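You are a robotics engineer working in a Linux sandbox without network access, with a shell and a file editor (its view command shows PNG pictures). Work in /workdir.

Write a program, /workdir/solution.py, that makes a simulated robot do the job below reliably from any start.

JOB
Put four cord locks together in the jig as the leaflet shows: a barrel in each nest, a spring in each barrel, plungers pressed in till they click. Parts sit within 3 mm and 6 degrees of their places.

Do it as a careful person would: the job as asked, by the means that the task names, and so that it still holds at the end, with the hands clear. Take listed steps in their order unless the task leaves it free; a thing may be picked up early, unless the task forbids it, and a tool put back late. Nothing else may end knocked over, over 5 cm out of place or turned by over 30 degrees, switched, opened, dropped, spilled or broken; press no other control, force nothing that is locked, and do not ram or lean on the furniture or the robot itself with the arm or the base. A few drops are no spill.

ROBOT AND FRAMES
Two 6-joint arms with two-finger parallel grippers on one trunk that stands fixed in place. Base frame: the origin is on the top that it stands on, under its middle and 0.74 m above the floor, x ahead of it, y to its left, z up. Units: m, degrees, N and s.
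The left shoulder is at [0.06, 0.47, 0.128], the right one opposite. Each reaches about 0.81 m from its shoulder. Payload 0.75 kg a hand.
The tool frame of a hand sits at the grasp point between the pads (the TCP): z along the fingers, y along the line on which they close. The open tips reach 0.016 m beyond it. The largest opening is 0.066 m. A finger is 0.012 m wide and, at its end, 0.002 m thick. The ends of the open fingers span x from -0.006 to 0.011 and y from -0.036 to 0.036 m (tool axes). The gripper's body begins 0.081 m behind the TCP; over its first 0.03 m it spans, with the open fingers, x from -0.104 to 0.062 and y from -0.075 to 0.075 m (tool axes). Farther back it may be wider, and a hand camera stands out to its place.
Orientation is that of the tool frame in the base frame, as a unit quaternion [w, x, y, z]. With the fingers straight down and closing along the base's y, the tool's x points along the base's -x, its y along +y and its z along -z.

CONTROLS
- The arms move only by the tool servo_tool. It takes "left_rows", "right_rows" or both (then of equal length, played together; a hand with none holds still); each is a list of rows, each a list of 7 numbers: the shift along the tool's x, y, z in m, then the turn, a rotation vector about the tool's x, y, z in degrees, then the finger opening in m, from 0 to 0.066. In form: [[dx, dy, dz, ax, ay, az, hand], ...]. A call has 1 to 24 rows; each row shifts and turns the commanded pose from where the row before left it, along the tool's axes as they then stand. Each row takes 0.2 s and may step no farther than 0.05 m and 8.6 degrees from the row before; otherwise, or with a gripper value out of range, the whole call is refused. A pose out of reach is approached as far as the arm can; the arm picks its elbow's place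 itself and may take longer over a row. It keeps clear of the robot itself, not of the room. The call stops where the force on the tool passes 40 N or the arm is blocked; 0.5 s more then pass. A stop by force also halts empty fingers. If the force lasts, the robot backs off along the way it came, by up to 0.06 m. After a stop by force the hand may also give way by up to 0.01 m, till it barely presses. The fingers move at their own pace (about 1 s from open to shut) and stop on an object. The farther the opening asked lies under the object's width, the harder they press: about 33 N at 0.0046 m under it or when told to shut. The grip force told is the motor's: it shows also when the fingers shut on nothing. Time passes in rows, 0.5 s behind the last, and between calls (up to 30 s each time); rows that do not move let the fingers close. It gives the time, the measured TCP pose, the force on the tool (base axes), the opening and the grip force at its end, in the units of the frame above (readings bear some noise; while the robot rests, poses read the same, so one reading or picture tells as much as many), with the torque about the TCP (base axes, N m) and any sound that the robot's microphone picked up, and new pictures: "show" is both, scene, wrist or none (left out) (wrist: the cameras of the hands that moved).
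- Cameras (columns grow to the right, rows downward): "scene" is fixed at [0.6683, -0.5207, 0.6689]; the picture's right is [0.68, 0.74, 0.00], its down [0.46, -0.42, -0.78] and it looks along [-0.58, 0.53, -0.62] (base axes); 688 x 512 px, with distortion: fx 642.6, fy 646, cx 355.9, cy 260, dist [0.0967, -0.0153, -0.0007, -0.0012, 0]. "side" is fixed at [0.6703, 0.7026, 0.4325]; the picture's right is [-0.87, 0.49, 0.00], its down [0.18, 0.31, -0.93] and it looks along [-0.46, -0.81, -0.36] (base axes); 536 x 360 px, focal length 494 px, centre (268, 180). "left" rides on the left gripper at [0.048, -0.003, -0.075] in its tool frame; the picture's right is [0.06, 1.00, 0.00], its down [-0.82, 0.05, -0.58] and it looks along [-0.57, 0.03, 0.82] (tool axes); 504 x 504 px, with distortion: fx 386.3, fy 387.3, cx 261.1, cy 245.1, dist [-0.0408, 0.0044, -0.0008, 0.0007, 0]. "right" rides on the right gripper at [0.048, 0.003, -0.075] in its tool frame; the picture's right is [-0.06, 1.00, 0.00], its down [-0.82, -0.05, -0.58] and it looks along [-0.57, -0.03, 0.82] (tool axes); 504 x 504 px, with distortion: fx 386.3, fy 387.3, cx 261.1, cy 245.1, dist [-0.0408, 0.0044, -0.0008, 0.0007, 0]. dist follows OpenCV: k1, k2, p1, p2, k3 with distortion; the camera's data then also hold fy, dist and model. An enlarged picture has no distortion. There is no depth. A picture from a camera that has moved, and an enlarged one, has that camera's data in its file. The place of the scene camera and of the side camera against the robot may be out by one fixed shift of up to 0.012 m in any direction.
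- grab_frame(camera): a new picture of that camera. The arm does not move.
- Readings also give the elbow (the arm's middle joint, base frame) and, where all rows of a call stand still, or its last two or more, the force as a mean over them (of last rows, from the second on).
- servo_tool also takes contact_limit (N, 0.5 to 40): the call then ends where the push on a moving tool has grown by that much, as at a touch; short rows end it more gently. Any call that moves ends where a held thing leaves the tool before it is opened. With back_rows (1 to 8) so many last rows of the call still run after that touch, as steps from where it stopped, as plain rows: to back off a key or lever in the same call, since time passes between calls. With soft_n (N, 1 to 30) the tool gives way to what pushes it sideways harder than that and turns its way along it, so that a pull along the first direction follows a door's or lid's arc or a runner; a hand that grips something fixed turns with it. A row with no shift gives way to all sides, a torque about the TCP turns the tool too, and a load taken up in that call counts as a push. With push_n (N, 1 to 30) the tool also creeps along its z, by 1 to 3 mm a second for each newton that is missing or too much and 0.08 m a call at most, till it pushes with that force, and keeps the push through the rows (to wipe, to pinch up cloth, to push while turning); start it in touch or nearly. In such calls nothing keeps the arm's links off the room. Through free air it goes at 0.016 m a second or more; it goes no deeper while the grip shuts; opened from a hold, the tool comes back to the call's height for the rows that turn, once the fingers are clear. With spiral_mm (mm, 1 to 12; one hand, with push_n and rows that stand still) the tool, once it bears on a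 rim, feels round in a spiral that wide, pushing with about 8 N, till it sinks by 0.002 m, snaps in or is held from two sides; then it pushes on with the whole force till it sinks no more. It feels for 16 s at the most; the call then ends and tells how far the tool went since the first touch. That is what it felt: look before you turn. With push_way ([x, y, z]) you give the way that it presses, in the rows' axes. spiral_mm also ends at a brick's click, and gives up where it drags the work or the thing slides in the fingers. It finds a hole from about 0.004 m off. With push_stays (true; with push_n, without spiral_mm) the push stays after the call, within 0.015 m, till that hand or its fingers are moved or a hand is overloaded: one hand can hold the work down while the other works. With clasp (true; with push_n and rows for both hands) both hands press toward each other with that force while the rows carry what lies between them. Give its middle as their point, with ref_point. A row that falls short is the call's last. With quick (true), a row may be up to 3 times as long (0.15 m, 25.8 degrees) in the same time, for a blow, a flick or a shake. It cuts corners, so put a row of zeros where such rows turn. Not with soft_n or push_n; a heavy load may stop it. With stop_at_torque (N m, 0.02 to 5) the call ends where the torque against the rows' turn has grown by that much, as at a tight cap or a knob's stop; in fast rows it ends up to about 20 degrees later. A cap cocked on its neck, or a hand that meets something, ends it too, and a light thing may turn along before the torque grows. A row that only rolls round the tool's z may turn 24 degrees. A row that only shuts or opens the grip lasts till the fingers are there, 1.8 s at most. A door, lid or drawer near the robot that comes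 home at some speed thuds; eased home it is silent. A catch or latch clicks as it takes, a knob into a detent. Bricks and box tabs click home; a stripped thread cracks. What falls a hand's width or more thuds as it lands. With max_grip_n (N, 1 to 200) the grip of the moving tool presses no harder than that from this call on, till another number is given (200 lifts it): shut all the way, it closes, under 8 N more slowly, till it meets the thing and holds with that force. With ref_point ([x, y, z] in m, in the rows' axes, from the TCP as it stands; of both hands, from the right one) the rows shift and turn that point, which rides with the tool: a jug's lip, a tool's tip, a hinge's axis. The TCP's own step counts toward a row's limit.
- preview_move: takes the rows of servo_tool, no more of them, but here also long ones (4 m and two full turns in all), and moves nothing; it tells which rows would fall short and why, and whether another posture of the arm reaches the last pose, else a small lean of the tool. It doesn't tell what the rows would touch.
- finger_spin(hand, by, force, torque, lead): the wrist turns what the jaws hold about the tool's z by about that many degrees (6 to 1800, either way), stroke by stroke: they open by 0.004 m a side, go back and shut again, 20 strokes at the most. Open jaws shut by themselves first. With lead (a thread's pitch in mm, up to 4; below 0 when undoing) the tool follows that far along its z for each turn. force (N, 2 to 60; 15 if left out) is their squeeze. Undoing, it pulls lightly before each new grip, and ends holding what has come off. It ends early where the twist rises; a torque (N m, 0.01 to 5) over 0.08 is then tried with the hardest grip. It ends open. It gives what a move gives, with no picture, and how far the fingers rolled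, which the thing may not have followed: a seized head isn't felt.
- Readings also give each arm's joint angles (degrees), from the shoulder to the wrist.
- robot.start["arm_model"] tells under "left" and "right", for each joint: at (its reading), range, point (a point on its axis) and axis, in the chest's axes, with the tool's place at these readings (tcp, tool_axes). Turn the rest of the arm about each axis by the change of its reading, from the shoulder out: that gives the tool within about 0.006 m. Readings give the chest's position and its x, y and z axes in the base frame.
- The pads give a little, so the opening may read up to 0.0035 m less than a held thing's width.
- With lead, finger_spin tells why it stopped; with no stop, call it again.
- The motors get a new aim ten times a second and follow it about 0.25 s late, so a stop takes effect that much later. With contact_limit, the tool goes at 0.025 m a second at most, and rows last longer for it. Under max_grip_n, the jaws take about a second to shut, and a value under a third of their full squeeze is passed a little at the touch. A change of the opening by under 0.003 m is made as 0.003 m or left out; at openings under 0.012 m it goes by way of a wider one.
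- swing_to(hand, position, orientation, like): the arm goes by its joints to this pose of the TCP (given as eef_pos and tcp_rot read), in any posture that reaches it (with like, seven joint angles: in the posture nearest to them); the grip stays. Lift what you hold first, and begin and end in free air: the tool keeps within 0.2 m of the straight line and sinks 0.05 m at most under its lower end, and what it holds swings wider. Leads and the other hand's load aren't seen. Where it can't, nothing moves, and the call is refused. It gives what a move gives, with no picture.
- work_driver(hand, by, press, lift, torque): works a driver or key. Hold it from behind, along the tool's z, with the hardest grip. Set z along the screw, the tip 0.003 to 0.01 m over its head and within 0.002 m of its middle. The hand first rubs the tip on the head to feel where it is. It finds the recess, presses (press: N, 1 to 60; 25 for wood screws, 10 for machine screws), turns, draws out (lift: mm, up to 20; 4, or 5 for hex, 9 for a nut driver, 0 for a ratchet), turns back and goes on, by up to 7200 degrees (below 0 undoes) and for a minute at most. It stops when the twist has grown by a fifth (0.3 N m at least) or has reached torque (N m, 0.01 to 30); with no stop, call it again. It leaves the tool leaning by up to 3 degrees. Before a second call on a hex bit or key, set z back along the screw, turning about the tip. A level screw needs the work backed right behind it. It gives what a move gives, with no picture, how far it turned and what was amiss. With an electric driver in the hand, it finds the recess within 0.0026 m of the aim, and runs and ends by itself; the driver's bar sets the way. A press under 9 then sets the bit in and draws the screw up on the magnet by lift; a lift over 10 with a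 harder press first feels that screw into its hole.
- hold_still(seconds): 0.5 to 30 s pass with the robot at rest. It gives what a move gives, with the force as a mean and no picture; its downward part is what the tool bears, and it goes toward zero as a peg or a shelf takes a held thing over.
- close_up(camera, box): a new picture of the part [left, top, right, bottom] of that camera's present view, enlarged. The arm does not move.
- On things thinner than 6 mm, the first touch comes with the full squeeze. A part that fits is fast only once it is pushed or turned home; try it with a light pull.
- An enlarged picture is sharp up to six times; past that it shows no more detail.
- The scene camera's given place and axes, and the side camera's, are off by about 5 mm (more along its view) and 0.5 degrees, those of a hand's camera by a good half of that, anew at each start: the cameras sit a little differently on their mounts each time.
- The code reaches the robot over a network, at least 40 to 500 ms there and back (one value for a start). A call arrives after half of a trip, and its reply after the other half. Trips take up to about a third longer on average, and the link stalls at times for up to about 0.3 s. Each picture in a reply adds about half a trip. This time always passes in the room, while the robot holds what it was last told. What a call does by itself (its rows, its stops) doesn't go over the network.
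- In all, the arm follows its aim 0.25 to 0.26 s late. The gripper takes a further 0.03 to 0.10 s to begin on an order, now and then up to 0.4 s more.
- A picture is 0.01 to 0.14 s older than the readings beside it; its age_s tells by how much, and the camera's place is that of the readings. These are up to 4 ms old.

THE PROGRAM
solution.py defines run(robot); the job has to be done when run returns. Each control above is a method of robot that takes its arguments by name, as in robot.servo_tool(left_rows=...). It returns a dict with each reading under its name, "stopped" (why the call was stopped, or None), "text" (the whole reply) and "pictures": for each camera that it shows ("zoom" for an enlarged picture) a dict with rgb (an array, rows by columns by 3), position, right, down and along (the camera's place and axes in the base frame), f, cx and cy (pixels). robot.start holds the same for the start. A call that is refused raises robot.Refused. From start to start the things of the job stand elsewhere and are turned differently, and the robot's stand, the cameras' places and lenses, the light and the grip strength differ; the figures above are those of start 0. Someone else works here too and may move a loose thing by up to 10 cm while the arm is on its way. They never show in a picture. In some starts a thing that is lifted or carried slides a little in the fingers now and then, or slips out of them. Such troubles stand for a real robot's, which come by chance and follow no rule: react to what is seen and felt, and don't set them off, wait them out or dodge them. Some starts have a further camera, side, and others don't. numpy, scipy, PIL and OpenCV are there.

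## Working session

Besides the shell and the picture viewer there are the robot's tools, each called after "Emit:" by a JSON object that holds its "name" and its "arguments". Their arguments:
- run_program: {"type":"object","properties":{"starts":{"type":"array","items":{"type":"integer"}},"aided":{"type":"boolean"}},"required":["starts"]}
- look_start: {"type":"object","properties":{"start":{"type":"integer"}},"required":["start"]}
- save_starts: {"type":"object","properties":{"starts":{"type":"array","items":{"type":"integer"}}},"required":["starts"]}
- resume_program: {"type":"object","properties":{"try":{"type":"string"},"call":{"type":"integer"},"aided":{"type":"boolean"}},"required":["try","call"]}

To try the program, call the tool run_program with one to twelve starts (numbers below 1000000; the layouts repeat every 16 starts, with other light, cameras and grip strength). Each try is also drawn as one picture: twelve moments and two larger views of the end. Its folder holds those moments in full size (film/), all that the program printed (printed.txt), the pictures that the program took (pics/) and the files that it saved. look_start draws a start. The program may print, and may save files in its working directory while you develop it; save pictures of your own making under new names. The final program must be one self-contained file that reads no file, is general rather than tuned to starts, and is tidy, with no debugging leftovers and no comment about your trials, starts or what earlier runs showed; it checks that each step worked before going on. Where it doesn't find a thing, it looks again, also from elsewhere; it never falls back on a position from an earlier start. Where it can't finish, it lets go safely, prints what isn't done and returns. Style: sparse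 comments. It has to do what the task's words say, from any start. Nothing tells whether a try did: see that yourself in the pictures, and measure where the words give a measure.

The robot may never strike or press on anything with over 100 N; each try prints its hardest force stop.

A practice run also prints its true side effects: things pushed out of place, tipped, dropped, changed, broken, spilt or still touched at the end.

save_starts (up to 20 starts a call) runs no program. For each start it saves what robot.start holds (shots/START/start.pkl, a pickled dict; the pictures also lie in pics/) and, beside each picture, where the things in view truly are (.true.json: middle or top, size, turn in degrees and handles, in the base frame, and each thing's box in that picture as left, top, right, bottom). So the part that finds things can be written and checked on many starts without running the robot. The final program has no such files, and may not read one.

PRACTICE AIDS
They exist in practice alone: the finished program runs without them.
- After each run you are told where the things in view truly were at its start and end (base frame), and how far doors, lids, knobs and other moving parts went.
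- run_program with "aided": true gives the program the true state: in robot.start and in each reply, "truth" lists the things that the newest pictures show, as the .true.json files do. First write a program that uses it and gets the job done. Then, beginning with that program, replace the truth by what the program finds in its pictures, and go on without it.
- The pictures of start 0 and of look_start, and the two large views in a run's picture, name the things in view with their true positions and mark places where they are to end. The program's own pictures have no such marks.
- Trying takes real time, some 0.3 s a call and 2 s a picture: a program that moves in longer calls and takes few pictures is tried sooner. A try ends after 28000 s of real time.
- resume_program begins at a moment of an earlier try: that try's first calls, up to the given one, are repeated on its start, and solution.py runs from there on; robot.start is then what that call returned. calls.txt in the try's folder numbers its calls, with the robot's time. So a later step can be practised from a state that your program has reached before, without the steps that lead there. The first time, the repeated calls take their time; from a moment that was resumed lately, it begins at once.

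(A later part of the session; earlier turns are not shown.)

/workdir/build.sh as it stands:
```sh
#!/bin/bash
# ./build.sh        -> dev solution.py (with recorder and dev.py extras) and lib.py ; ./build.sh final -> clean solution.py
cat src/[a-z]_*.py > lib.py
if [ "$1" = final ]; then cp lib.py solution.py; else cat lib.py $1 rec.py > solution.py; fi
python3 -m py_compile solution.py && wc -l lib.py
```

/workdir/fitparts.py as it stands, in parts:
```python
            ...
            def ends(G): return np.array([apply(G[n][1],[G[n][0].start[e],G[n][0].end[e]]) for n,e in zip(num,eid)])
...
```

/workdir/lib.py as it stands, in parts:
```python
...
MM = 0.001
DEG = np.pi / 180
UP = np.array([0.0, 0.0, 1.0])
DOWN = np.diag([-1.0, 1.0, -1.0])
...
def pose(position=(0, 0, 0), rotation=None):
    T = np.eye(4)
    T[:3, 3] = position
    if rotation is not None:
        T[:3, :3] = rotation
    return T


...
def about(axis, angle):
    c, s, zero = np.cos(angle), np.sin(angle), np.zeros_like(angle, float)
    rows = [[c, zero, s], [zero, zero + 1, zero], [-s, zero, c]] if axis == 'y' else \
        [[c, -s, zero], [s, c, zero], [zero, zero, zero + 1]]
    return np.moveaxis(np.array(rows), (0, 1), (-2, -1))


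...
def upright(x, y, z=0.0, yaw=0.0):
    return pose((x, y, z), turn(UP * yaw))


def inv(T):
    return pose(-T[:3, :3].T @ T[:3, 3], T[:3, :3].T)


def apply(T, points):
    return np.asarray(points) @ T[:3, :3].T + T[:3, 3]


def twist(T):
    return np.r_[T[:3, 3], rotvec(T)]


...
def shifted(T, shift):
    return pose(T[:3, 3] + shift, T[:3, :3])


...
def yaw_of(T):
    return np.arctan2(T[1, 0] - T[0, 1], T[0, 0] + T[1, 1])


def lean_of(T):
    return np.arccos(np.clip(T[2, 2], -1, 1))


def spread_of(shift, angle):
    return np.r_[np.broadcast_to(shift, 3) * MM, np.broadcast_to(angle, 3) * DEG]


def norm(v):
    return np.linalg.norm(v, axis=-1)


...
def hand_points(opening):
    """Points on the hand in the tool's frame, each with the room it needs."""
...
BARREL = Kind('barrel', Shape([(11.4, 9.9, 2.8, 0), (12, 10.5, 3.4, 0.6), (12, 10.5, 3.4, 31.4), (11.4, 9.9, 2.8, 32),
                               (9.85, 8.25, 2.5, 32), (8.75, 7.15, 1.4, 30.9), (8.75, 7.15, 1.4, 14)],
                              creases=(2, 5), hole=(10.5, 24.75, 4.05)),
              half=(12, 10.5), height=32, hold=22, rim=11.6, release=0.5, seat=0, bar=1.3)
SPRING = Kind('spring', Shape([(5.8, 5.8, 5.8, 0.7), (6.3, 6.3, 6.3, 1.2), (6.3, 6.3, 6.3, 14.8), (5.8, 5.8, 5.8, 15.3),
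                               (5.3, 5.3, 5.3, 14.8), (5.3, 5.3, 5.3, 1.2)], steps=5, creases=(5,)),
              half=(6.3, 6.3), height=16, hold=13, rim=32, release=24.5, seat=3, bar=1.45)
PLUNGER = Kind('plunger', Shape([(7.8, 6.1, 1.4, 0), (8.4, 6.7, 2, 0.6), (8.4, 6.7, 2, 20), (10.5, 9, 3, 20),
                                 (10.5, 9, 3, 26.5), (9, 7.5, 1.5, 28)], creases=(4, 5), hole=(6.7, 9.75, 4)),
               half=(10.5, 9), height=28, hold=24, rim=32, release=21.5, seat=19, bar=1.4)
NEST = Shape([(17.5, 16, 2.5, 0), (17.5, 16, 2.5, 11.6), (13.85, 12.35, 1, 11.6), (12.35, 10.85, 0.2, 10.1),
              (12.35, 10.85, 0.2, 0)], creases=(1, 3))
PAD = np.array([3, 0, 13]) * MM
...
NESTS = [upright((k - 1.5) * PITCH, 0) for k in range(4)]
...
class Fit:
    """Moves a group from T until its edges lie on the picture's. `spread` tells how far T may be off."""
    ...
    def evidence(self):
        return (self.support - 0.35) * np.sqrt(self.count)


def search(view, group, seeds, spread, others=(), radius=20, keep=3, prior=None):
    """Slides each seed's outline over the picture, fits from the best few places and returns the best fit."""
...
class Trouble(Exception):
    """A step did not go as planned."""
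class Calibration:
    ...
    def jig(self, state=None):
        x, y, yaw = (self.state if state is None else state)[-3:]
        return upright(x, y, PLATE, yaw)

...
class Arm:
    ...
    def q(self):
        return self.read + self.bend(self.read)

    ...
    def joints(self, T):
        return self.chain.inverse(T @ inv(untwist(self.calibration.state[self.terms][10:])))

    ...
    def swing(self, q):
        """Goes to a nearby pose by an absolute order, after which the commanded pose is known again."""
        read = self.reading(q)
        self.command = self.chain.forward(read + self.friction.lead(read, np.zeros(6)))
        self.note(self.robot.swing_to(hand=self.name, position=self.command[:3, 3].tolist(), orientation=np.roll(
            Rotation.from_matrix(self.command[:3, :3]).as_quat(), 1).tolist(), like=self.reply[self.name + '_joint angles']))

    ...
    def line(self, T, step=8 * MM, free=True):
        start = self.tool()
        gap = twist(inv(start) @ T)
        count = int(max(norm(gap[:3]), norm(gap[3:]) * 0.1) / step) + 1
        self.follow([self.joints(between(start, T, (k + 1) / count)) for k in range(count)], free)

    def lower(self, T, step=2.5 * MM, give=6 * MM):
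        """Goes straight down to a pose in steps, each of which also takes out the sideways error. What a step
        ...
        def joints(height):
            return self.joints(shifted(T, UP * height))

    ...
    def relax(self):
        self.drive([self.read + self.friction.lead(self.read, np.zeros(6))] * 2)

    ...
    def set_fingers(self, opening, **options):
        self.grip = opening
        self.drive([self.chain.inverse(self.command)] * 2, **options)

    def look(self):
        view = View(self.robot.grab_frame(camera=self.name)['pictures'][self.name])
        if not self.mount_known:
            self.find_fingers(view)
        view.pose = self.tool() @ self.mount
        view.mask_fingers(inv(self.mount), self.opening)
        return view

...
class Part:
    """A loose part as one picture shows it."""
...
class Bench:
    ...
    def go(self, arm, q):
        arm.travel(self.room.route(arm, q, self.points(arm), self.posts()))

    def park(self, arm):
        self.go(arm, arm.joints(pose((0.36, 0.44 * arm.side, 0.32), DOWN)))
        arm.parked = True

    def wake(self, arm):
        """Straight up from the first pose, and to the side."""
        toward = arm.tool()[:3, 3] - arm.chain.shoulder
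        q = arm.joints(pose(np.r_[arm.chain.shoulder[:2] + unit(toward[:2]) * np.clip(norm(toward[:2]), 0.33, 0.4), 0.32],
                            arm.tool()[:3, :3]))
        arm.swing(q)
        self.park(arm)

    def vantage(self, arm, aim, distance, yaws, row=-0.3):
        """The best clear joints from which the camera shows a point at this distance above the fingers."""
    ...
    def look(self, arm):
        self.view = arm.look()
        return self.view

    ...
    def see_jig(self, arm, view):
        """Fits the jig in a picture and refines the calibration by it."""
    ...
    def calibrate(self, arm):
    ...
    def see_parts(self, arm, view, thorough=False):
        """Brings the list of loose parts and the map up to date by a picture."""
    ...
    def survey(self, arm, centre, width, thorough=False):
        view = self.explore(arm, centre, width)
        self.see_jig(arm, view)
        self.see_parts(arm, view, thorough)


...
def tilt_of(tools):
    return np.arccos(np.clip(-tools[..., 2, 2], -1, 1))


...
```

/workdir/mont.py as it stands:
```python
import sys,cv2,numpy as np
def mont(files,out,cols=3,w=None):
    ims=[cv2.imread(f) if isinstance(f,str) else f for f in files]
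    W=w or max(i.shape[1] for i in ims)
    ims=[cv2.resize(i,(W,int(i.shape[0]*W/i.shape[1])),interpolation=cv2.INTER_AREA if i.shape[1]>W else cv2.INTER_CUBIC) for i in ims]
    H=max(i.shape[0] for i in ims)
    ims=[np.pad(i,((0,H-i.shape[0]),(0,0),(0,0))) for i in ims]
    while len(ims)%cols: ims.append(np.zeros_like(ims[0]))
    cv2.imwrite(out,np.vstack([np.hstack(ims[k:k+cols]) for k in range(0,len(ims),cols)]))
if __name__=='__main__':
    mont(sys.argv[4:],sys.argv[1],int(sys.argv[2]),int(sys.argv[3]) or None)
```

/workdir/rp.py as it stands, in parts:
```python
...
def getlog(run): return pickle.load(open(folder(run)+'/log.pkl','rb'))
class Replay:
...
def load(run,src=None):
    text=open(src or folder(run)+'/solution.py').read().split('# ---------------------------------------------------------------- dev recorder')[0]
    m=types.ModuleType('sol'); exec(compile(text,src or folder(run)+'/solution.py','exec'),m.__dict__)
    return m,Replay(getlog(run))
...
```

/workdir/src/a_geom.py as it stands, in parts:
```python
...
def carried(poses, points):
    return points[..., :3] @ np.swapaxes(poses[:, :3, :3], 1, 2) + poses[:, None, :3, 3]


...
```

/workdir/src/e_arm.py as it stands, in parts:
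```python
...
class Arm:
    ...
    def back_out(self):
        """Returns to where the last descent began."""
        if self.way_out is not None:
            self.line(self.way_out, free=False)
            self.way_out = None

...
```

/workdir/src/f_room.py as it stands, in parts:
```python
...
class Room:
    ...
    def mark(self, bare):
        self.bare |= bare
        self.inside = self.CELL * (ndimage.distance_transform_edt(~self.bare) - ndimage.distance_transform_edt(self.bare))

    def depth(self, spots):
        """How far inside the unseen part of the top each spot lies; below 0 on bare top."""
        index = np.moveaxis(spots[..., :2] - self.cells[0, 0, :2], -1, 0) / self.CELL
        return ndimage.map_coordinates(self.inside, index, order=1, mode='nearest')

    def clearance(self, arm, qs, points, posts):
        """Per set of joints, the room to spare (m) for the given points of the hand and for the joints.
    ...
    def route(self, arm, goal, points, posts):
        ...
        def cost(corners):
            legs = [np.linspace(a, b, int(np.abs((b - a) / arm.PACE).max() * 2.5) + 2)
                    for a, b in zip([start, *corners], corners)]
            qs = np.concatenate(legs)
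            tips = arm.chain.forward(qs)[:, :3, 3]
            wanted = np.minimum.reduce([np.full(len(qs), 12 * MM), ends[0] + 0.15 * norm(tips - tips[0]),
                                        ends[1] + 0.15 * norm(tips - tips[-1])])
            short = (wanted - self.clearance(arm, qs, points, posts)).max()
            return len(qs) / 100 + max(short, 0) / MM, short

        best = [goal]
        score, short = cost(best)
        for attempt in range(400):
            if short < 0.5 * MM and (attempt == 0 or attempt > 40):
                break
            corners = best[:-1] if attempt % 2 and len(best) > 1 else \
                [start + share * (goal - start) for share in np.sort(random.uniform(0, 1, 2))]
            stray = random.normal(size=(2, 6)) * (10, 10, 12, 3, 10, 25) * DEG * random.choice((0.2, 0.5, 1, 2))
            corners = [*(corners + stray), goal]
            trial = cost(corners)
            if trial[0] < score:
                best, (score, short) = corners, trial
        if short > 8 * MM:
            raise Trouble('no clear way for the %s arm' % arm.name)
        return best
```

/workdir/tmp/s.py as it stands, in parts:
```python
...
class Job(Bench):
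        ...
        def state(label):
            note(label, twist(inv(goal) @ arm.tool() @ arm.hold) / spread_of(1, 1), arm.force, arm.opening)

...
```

```bash
cd /workdir && python3 - <<'E'
p='src/f_room.py'; s=open(p).read()
s=s.replace("""            short = (wanted - self.clearance(arm, qs, points, posts)).max()
            return len(qs) / 100 + max(short, 0) / MM, short

        best = [goal]
        score, short = cost(best)
""","""            room = self.clearance(arm, qs, points, posts)
            short = (wanted - room).max()
            return len(qs) / 100 + max(short, 0) / MM, short, room.min()

        best = [goal]
        score, short, least = cost(best)
""").replace("best, (score, short) = corners, trial","best, (score, short, least) = corners, trial").replace("        if short > 8 * MM:","        if least < min(ends[0], 0) - 2 * MM:")
open(p,'w').write(s)
E
cat > src/i_work.py <<'E'


# ---------------------------------------------------------------- planning

@functools.cache
def grasps(kind, standing):
    """Ways to hold a part: the tool's pose in the part's frame, the held spot, the gap and the gap a quarter turn on."""
    tilts = np.array([0, 8, 16, 24, 32, 40, 46, 52, 70, 90, 110, 128, 134, 140, 160, 180]) * DEG
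    options = []
    for heading, tilt in itertools.product(np.arange(0, 360, 15 if kind.round else 90) * DEG, np.unique([tilts, -tilts])):
        half, height = (kind.head, kind.hold) if abs(tilt) < 100 * DEG else (kind.foot, kind.height - kind.hold)
        R = about('z', heading) @ DOWN @ about('y', tilt)
        widths = 2 * (half[::-1] if abs(np.cos(heading)) > 0.5 else half)
        options.append((pose(UP * height - R @ (PAD if standing else PAD + 2 * MM * UP), R), UP * height, *widths))
    return [np.array(column) for column in zip(*options)]


def withdrawn(tools, distance):
    return shifted(tools, -tools[..., :3, 2] * distance)


class Plan:
    """How to take a part: the arm, and one of the part's grasps."""

    def __init__(self, cost, arm=None, part=None, grasp=None, spot=None, width=None, other=None):
        self.cost, self.arm, self.part = cost, arm, part
        self.grasp, self.spot, self.width, self.other = grasp, spot, width, other


class Planner(Bench):
    """Weighs the ways to take a part, to put it in and to set it down for a better grip."""
    HOVER, SLACK, DETOUR = 50 * MM, 12 * MM, 8

    def effort(self, arm, tools, width, skip, load=None):
        """What it costs to work at each tool pose; endless where there is no room. On the table the hand comes
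        along its fingers and leaves with the load's corners; at a nest it comes from straight above."""
        cost = np.full(len(tools), np.inf)
        some = (tilt_of(tools) < (35 if load is None else 56) * DEG) & (np.abs(tools[:, 2, 1]) < 0.15)
        if not some.any():
            return cost
        tools, hand, posts, room, elbow = tools[some], hand_points(width + self.SLACK), self.posts(skip), [], []
        for lift in (0, 0.015, 0.03, self.HOVER):
            qs = arm.joints(shifted(tools, UP * lift) if load is None else withdrawn(tools, lift))
            points = hand if load is None or not lift else \
                np.concatenate([np.broadcast_to(hand, (len(qs), *hand.shape)), load[some]], axis=1)
            room.append(self.room.clearance(arm, qs, points, posts))
            elbow.append(qs[:, 2])
        room, stretch = np.min(room, axis=0), np.maximum(60 * DEG - np.min(elbow, axis=0), 0)
        cost[some] = np.where(room > 0, 6 * np.clip(1 - room / (6 * MM), 0, 1) ** 2, np.inf) \
            + (tilt_of(tools) / (18 * DEG)) ** 2 + (stretch / (10 * DEG)) ** 2
        return cost

    @staticmethod
    def corners(kind, holds):
        points = carried(holds, kind.corners)
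        return np.concatenate([points, np.full((*points.shape[:2], 1), MM)], axis=2)

    def to_nest(self, arm, kind, tools, width, number):
        """Turns of the part about the nest's axis, and for each the cost of putting it in with each grasp."""
        nest = self.calibration.jig() @ NESTS[number]
        spins = [upright(0, 0, 0, yaw) for yaw in np.arange(0, 360, 90 if kind.round else 180) * DEG]
        costs = []
        for spin in spins:
            at = shifted(nest @ spin, UP * kind.release) @ tools
            across, hidden = 1 - (at[:, :3, 1] @ nest[:3, 0]) ** 2, np.maximum(at[:, 2, 0], 0)
            costs.append(self.effort(arm, at, width, number) + 1.5 * across + 4 * hidden)
        return spins, np.array(costs)

    def plan(self, part, number, arms, haste=1 / 30):
        best, options = Plan(np.inf), grasps(part.kind, part.standing)
        for arm, width in itertools.product(arms, np.unique(options[2])):
            cost = np.full(len(options[0]), np.inf)
            some = np.flatnonzero(options[2] == width)
            held = options[0][some]
            cost[some] = self.effort(arm, part.T @ held, width, part, self.corners(part.kind, np.linalg.inv(held)))
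            some = np.flatnonzero(cost < best.cost)
            if len(some):
                held = options[0][some]
                detour = self.DETOUR * (1 + np.digitize(tilt_of(held) / DEG, (60, 100, 150)) * 2)
                cost[some] += np.minimum(self.to_nest(arm, part.kind, held, width, number)[1].min(0), detour) \
                    + haste * np.abs((arm.joints(part.T @ held) - arm.q) / arm.PACE).max(1)
                if cost.min() < best.cost:
                    best = Plan(cost.min(), arm, part, *(column[cost.argmin()] for column in options))
        return best

    def resting_place(self, arm, number):
        """The pose on the open table in which the held part is best left to be taken anew."""
        kind, spots = arm.load, self.room.cells[::4, ::4].reshape(-1, 3)
        free = np.min([-self.room.depth(spots)] + [norm(spots[:, :2] - post[:2]) - post[2]
                                                   for post in self.room.TRUNK + self.posts()], axis=0)
        awkward = ((norm(spots[:, :2] - arm.chain.shoulder[:2]) - 0.37) / 0.06) ** 2 \
            + (np.maximum(0.09 - free, 0) / 0.02) ** 2 + norm(spots - arm.tool()[:3, 3]) / 0.15
        spots = spots[np.argsort(np.where(free > 0.035, awkward, np.inf))[:min(np.sum(free > 0.035), 40):4]]
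        options = []
        for rest, spin in itertools.product(kind.rests if len(spots) else [], (0, 90, 180, 270)):
            if kind.round or spin % 180 == 0:
                squared = upright(0, 0, 0, spin * DEG - kind.round * yaw_of(inv(arm.hold) @ pose(rotation=DOWN)))
                places = np.array([upright(x, y, 0, yaw * DEG) @ rest @ squared
                                   for x, y, _ in spots for yaw in range(0, 360, 30)])
                costs = self.effort(arm, places @ inv(arm.hold), arm.width, None,
                                    self.corners(kind, np.broadcast_to(arm.hold, places.shape)))
                options += [(costs[k], places[k]) for k in np.argsort(costs)[:12:3] if costs[k] < np.inf]
        totals = [cost + self.plan(Part(kind, T, 0), number, self.arms).cost for cost, T in options]
        if min(totals, default=np.inf) == np.inf:
            raise Trouble('no room to set the %s down' % kind.name)
        return options[np.argmin(totals)][1]


# ---------------------------------------------------------------- the job

class Job(Planner):
    SQUEEZE = 1.25 * MM

    def __init__(self, robot):
        super().__init__(robot)
        self.dropped, self.last_seen, self.misses = False, None, 0

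    def use(self, arm):
        for other in self.arms:
            if other is not arm and not other.parked:
                self.park(other)
        arm.parked = False

    # ------------------------------------------------------------ taking

    def approach(self, plan, number):
        """Hovers over the part until a close look agrees with the plan."""
        arm, kind = plan.arm, plan.part.kind
        self.use(arm)
        for _ in range(4):
            old = plan.part
            if abs(arm.grip - plan.width - self.SLACK) > MM:
                arm.set_fingers(plan.width + self.SLACK)
            self.go(arm, arm.joints(withdrawn(old.T @ plan.grasp, self.HOVER)))
            near = [part for part in self.see_parts(arm, self.look(arm), self.dropped)
                    if part.kind is kind and norm(part.middle - old.middle) < 0.025]
            if not near:
                self.parts = [part for part in self.parts if part is not old]
                self.forget(old.middle)
                raise Trouble('the %s is not where it was seen' % kind.name)
            plan = self.plan(min(near, key=lambda part: norm(part.middle - old.middle)), number, [arm], haste=1 / 4)
            if not plan.arm:
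                raise Trouble('no room to take the %s' % kind.name)
            gap = twist(inv(withdrawn(plan.part.T @ plan.grasp, self.HOVER)) @ arm.tool())
            if norm(gap[:3]) < 15 * MM and norm(gap[3:]) < 20 * DEG:
                return plan
        raise Trouble('the hand did not get over the %s' % kind.name)

    def pick(self, plan):
        arm, part, kind = plan.arm, plan.part, plan.part.kind
        tool = part.T @ plan.grasp
        if abs(arm.grip - plan.width - self.SLACK) > MM:
            arm.set_fingers(plan.width + self.SLACK)
        arm.way_out = withdrawn(tool, self.HOVER)
        arm.line(withdrawn(tool, 33 * MM))
        if arm.lower(tool, -tool[:3, 2], step=4 * MM) > 2 * MM:
            raise Trouble('the fingers did not get down round the %s' % kind.name)
        arm.relax()
        hold = inv(arm.tool()) @ part.T
        arm.set_fingers(0)
        note('grip', kind.name, arm.name, arm.opening, plan.width, tilt_of(tool) / DEG, twist(hold @ plan.grasp) / spread_of(1, 1))
        width = min(plan.width, plan.other, key=lambda width: abs(width - self.SQUEEZE - arm.opening))
        if abs(width - self.SQUEEZE - arm.opening) > 1.6 * MM:
            arm.set_fingers(plan.width + self.SLACK)
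            self.dropped = True
            raise Trouble('the grip missed the %s' % kind.name)
        self.parts = [other for other in self.parts if other is not part]
        # The fingers square the part up; their gap tells whether it was seen a quarter turn off.
        planned = inv(plan.grasp) @ upright(0, 0, 0, 0 if width == plan.width else np.pi / 2)
        arm.load, arm.width, self.misses = kind, width, 0
        arm.hold = shifted(planned, (apply(hold, plan.spot) - apply(planned, plan.spot)) * (1, 0, 1))
        arm.back_out()

    def see_load(self, arm, view):
        """Finds how the part sits between the fingers: as last known, unless it has clearly slid."""
        if arm.opening < arm.width - 4 * MM:
            raise Trouble('the %s has left the hand' % arm.load.name)
        pad = inv(arm.mount) @ pose(PAD)
        group = [(arm.load.shape, pose(-PAD) @ arm.hold)]
        kept = Fit(view, group, pad, spread_of((1.5, 0.7, 1), (0.7, 0.8, 0.7)))
        slid = [search(view, group, [pad @ pose((0, 0, slide * MM), about('y', tilt * DEG)) for slide in (-2, 2, 6)],
                       spread_of((4, 0.7, 4), (1, 12 if tilt else 1, 1)), radius=30, keep=2, prior=pad)
                for tilt in range(-24, 25, 6)]

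        def worth(fit):
            moved = twist(inv(pad) @ fit.T)
            return fit.evidence() + 0.3 * (fit is kept) - 0.2 * norm(moved[:3]) / MM - 0.1 * abs(moved[4]) / DEG

        fit = max([kept, *filter(None, slid)], key=worth)
        note('   load', kept.support, fit.support, twist(inv(pad) @ fit.T) / spread_of(1, 1))
        if fit.support < 0.4:
            raise Trouble('the %s is not seen in the hand' % arm.load.name)
        arm.hold = arm.mount @ fit.T @ group[0][1]

    def let_go(self, arm):
        arm.relax()
        arm.load = None
        arm.set_fingers(arm.width + self.SLACK)

    def set_down(self, arm, number):
        kind, place = arm.load, self.resting_place(arm, number)
        note('set down', kind.name, place[:3, 3] / MM, lean_of(place) / DEG)
        self.go(arm, arm.joints(withdrawn(place @ inv(arm.hold), self.HOVER)))
        view = self.look(arm)
        try:
            self.see_load(arm, view)
        except Trouble:
            self.dropped = True
        self.see_parts(arm, view)
        if any(norm(part.middle[:2] - place[:2, 3]) < 0.04 for part in self.parts):
            raise Trouble('the place for the %s is taken' % kind.name)
        tool = place @ inv(arm.hold)
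        arm.way_out = withdrawn(tool, self.HOVER)
        arm.line(shifted(tool, UP * 14 * MM))
        arm.lower(shifted(tool, UP * -5 * MM), touch=11 * MM, step=2 * MM, give=3 * MM)
        self.parts.append(Part(kind, shifted(arm.tool() @ arm.hold, UP * (tool - arm.tool())[2, 3]), 0.2))
        self.let_go(arm)
        arm.back_out()

    # ------------------------------------------------------------ putting in

    def see_nest(self, arm, view, number):
        fit = self.see_jig(arm, view)
        if not fit:
            raise Trouble('the jig is not seen')
        return view.pose @ fit.T @ NESTS[number]

    def insert(self, arm, number, spin):
        """Lowers the held part into its place and lets it go; a plunger is pressed on until it clicks."""
        kind, nest, clicks = arm.load, self.calibration.jig() @ NESTS[number], arm.clicks

        def at(height):
            return shifted(nest @ spin, UP * height) @ inv(arm.hold)

        self.go(arm, arm.joints(at(kind.rim + 18 * MM)))
        for _ in range(3):
            view = self.look(arm)
            self.see_load(arm, view)
            nest = self.see_nest(arm, view, number)
            gap = twist(inv(at(kind.rim + 16 * MM)) @ arm.tool())
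            if norm(gap[3:]) > 12 * DEG:
                raise Trouble('the %s has turned in the hand' % kind.name)
            arm.line(at(kind.rim + 11 * MM))
            if norm(gap[:3]) < 8 * MM and norm(gap[3:]) < 4 * DEG:
                break
        arm.way_out = at(kind.rim + 18 * MM)
        height = kind.release + arm.lower(at(kind.release), touch=kind.rim - kind.release + MM)
        note('insert', kind.name, arm.name, number, height / MM, tilt_of(arm.tool()) / DEG, arm.q[2] / DEG)
        if height > kind.rim - 3.5 * MM:
            raise Trouble('the %s did not go in' % kind.name)
        if kind is PLUNGER and arm.clicks == clicks:
            arm.lower(at(kind.seat - 10 * MM), touch=1, step=3 * MM, give=45 * MM)
            note('pressed', arm.clicks - clicks)
        self.filled[number].append(kind)
        self.let_go(arm)
        arm.back_out()

    def press(self, arm, number):
        """Presses a plunger with the shut fingertips."""
        tip = pose((3.6 * MM, 0, 15.5 * MM))
        options = np.array([pose(UP * PLUNGER.height, about('z', heading * DEG) @ DOWN @ about('y', tilt * DEG)) @ inv(tip)
                            for heading in (0, 90) for tilt in (0, 10, -10, 20, -20)])
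        spins, costs = self.to_nest(arm, PLUNGER, options, 0, number)
        spin, option = np.unravel_index(costs.argmin(), costs.shape)
        nest, tool = self.calibration.jig() @ NESTS[number], spins[spin] @ options[option]
        arm.set_fingers(0)
        self.go(arm, arm.joints(shifted(nest @ tool, UP * (PLUNGER.seat + 30 * MM))))
        tool = shifted(self.see_nest(arm, self.look(arm), number) @ tool, UP * PLUNGER.seat)
        arm.way_out = shifted(tool, UP * 30 * MM)
        arm.line(shifted(tool, UP * 18 * MM))
        arm.lower(shifted(tool, UP * -10 * MM), touch=18 * MM, step=3 * MM, give=45 * MM)
        arm.relax()
        arm.back_out()

    def seated(self, arm, number):
        """Whether a look from above shows the last part in its place."""
        kind = self.filled[number][-1]
        nest, heading = self.calibration.jig() @ NESTS[number], yaw_of(arm.tool() @ pose(rotation=DOWN))
        for turned, distance in ((0, 0.13), (90, 0.15), (40, 0.17)):
            if turned or kind is SPRING:
                self.go(arm, self.vantage(arm, apply(nest, UP * 0.02), distance,
                                          heading + np.array([turned, -turned]) * DEG, -0.5))
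            view = self.look(arm)
            fit = self.see_jig(arm, view)
            if fit:
                at = fit.T @ NESTS[number]
                around = [(NEST, at)] + [(other.shape, at @ pose(UP * other.seat)) for other in self.filled[number]
                                         if other is not kind and other is not SPRING]
                fit = Fit(view, [(kind.shape, np.eye(4))], at @ pose(UP * kind.seat), spread_of(1, 1), around)
                note('   seated', kind.name, fit.support, fit.count, twist(inv(at @ pose(UP * kind.seat)) @ fit.T) / spread_of(1, 1))
                if fit.support > 0.45:
                    return True
        return False

    # ------------------------------------------------------------ the whole

    def forget(self, spot):
        """A part is missed here, so the table round it needs another look."""
        self.last_seen = spot[:2]
        self.room.looks[norm(self.room.cells[..., :2] - spot[:2]) < 0.25] = 0

    def hunt(self, kind, attempt):
        """Looks for parts of a kind, first round the spot where one went missing."""
        if self.last_seen is not None and attempt % 4 < 3:
            places = [(self.arms[int(self.last_seen[1] < 0)], self.last_seen, 0.1 + 0.03 * attempt)]
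        else:
            places = [(arm, (0.13, 0.2 * arm.side), 0.35) for arm in self.arms]
        for arm, centre, width in places:
            self.use(arm)
            self.survey(arm, centre, width, self.dropped or attempt > 3)

    def recover(self):
        for arm in self.arms:
            if arm.load and not arm.parked:
                arm.set_fingers(0)
                if arm.opening < arm.width - 4 * MM:
                    note('lost', arm.load.name)
                    arm.load, self.dropped = None, True
                    self.forget(arm.tool()[:3, 3])
            arm.back_out()
            if arm.astray:
                arm.swing(arm.q)

    def step(self, kind, number, attempt):
        """One go at a nest: takes a part unless one is held, and puts it in or sets it down to take it better."""
        if not any(arm.load for arm in self.arms):
            plans = [self.plan(part, number, self.arms) for part in self.parts if part.kind is kind]
            note('fill', kind.name, number, np.array([plan.cost for plan in plans]))
            plan = min(plans + [Plan(np.inf)], key=lambda plan: plan.cost)
            if not plan.arm:
                return self.hunt(kind, attempt)
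            self.pick(self.approach(plan, number))
        arm = next(arm for arm in self.arms if arm.load)
        spins, costs = self.to_nest(arm, kind, inv(arm.hold)[None], arm.width, number)
        self.misses += 1
        if self.misses > 3 or costs.min() > self.DETOUR + 1 + attempt:
            return self.set_down(arm, number)
        self.insert(arm, number, spins[costs.argmin()])

    def confirm(self, kind, number, clicks):
        arm = next(arm for arm in self.arms if not arm.parked)
        if not self.seated(arm, number):
            self.dropped = True
            self.forget(arm.tool()[:3, 3])
            for attempt in range(4):
                self.hunt(kind, attempt)
            if sum(part.kind is kind for part in self.parts) > sum(kind not in kinds for kinds in self.filled):
                self.filled[number].pop()
                raise Trouble('the %s has not stayed in' % kind.name)
            self.use(arm)
        for _ in range(2):
            if kind is PLUNGER and sum(arm.clicks for arm in self.arms) == clicks:
                self.press(arm, number)

    def fill(self, kind, number):
        clicks, failed = sum(arm.clicks for arm in self.arms), False
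        for attempt in range(24):
            try:
                if failed:
                    self.recover()
                if kind not in self.filled[number]:
                    self.step(kind, number, attempt)
                if kind in self.filled[number]:
                    return self.confirm(kind, number, clicks)
                failed = False
            except Trouble as trouble:
                note('TROUBLE', trouble)
                failed = True
        raise Trouble('no %s could be put into nest %d' % (kind.name, number + 1))

    def work(self):
        for arm in self.arms:
            self.wake(arm)
        for arm in self.arms:
            self.use(arm)
            self.calibrate(arm)
            for _ in range(4):
                self.survey(arm, (0.13, 0.2 * arm.side), 0.25)
        for kind in (BARREL, SPRING, PLUNGER):
            supply = np.mean([part.middle for part in self.parts if part.kind is kind] or [UP], axis=0)
            for number in np.argsort([-norm((self.calibration.jig() @ nest)[:3, 3] - supply) for nest in NESTS]):
                self.fill(kind, int(number))
        for arm in self.arms:
            self.park(arm)


def note(*words):
    with open('notes.txt', 'a') as file, np.printoptions(precision=2, suppress=True):
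        print(*[round(float(w), 4) if isinstance(w, float) else w for w in words], file=file)


def run(robot):
    Job(robot).work()
E
./build.sh
cat > tmp/t.py <<'E'
from rp import *
import sys
import lib as m
from multiprocessing import Pool
m.note=lambda *a:None
L=pickle.load(open('tmp/layouts.pkl','rb'))
def setup(k):
    robot=Replay(getlog('011_start5')[:1]); job=m.Job(robot); B=k in (1,2,4,5,8,9,12)
    job.calibration.state[-3:]=(0.124,0.04,np.pi/2) if B else (0.126,0.01,np.pi/2); job.jig_known=True
    x,y=job.room.cells[...,0],job.room.cells[...,1]
    bare=((x>-0.1)&(x<0.45) if B else (x>-0.2)&(x<0.34))&(abs(y)<0.42)
    leaf=[t for t in L[k] if t['name']=='leaflet'] or [dict(centre=(0.38,0) if B else (-0.19,0),yaw=90)]
    p=m.apply(m.inv(m.upright(*leaf[0]['centre'][:2],0,leaf[0]['yaw']*m.DEG)),job.room.cells)
    job.room.mark(bare&~((abs(p[...,0])<0.21)&(abs(p[...,1])<0.097)))
    K={'barrel':m.BARREL,'spring':m.SPRING,'plunger':m.PLUNGER}
    job.parts=[m.Part(K[t['name'].split()[-1]],m.upright(*t['centre'][:2],0,t['yaw']*m.DEG),0.2) for t in L[k] if t['name'].split()[-1] in K]
    return job
def one(k):
    job=setup(k); out=[]
    for kind in (m.BARREL,m.SPRING,m.PLUNGER):
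        supply=np.mean([p.middle for p in job.parts if p.kind is kind],axis=0)
        for number in np.argsort([-m.norm((job.calibration.jig()@n)[:3,3]-supply) for n in m.NESTS]):
            number=int(number); ps=[p for p in job.parts if p.kind is kind]
            if not ps: continue
            plans=[job.plan(p,number,job.arms,0) for p in ps]; pl=min(plans,key=lambda p:p.cost)
            if not pl.arm: out.append('%s NONE %s'%(kind.name[0],[(p.middle[:2]*1000).round() for p in ps])); job.parts=[p for p in job.parts if p not in ps]; continue
            nc=job.to_nest(pl.arm,kind,pl.grasp[None],pl.width,number)[1].min()
            if pl.cost>4: out.append('%s%d%s(%d,%d) %.1f/%.1f t%d'%(kind.name[0],number,pl.arm.name[0],*pl.part.middle[:2]*1000,pl.cost-min(nc,8),nc,round(m.tilt_of(pl.grasp)/m.DEG)*np.sign((pl.part.T@pl.grasp)[2,0])))
            job.parts.remove(pl.part); job.filled[number].append(kind)
    return k,out
if __name__=='__main__':
    for k,out in Pool(2).map(one,[int(a) for a in sys.argv[1:]] or range(16)): print(k,' | '.join(out))
E
export OMP_NUM_THREADS=1 OPENBLAS_NUM_THREADS=1; time ./py tmp/t.py
```

```text
1498 lib.py
0 
1 b3l(-1,338) 1.8/4.9 t24
2 b2l(43,290) 0.8/3.4 t16 | b3l(-6,318) 1.8/4.9 t24 | p3r(237,-164) 1.8/3.8 t-24 | p0r(-43,-66) 11.7/inf t46
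3 p3l(27,289) 0.8/3.4 t16
4 b2l(40,293) 0.8/3.4 t16 | b3l(87,344) 3.2/6.8 t32
5 b3l(140,339) 1.8/3.3 t-24 | p3r(89,-144) 1.8/3.8 t-24
6 
7 
8 b2l(32,321) 1.8/4.9 t24 | b3l(134,342) 1.8/4.9 t24 | p3l(200,-129) 2.3/3.3 t-24
9 b3l(124,342) 1.8/4.9 t24 | p3r(193,-171) 1.8/3.8 t-24
10 
11 s0r(-26,-71) 1.8/3.8 t24
12 b2l(-9,332) 1.8/4.9 t24 | b3l(105,343) 1.8/4.9 t24 | p3r(250,-125) 1.8/3.8 t-24
13 
14 p3l(143,314) 1.1/3.4 t16
15 
real	0m42.503s
user	1m16.454s
sys	0m1.815s
```

```bash
cd /workdir && ls && wc -l src/*.py
```

```text
__pycache__
an1.py
an2.py
build.sh
devlib.py
dv.py
errmodel.py
errs.py
fitfing.py
fitjig.py
fitparts.py
geo0.py
lags.py
lib.py
mkdata.py
mont.py
pics
py
rec.py
rp.py
runs
shots
solution.py
src
src_v011
start0
tmp
tri.py
tri2.py
  103 src/a_geom.py
  123 src/b_shape.py
  174 src/c_view.py
   36 src/d_kin.py
  252 src/e_arm.py
  112 src/f_room.py
  111 src/g_parts.py
  194 src/h_job.py
  393 src/i_work.py
 1498 total
```

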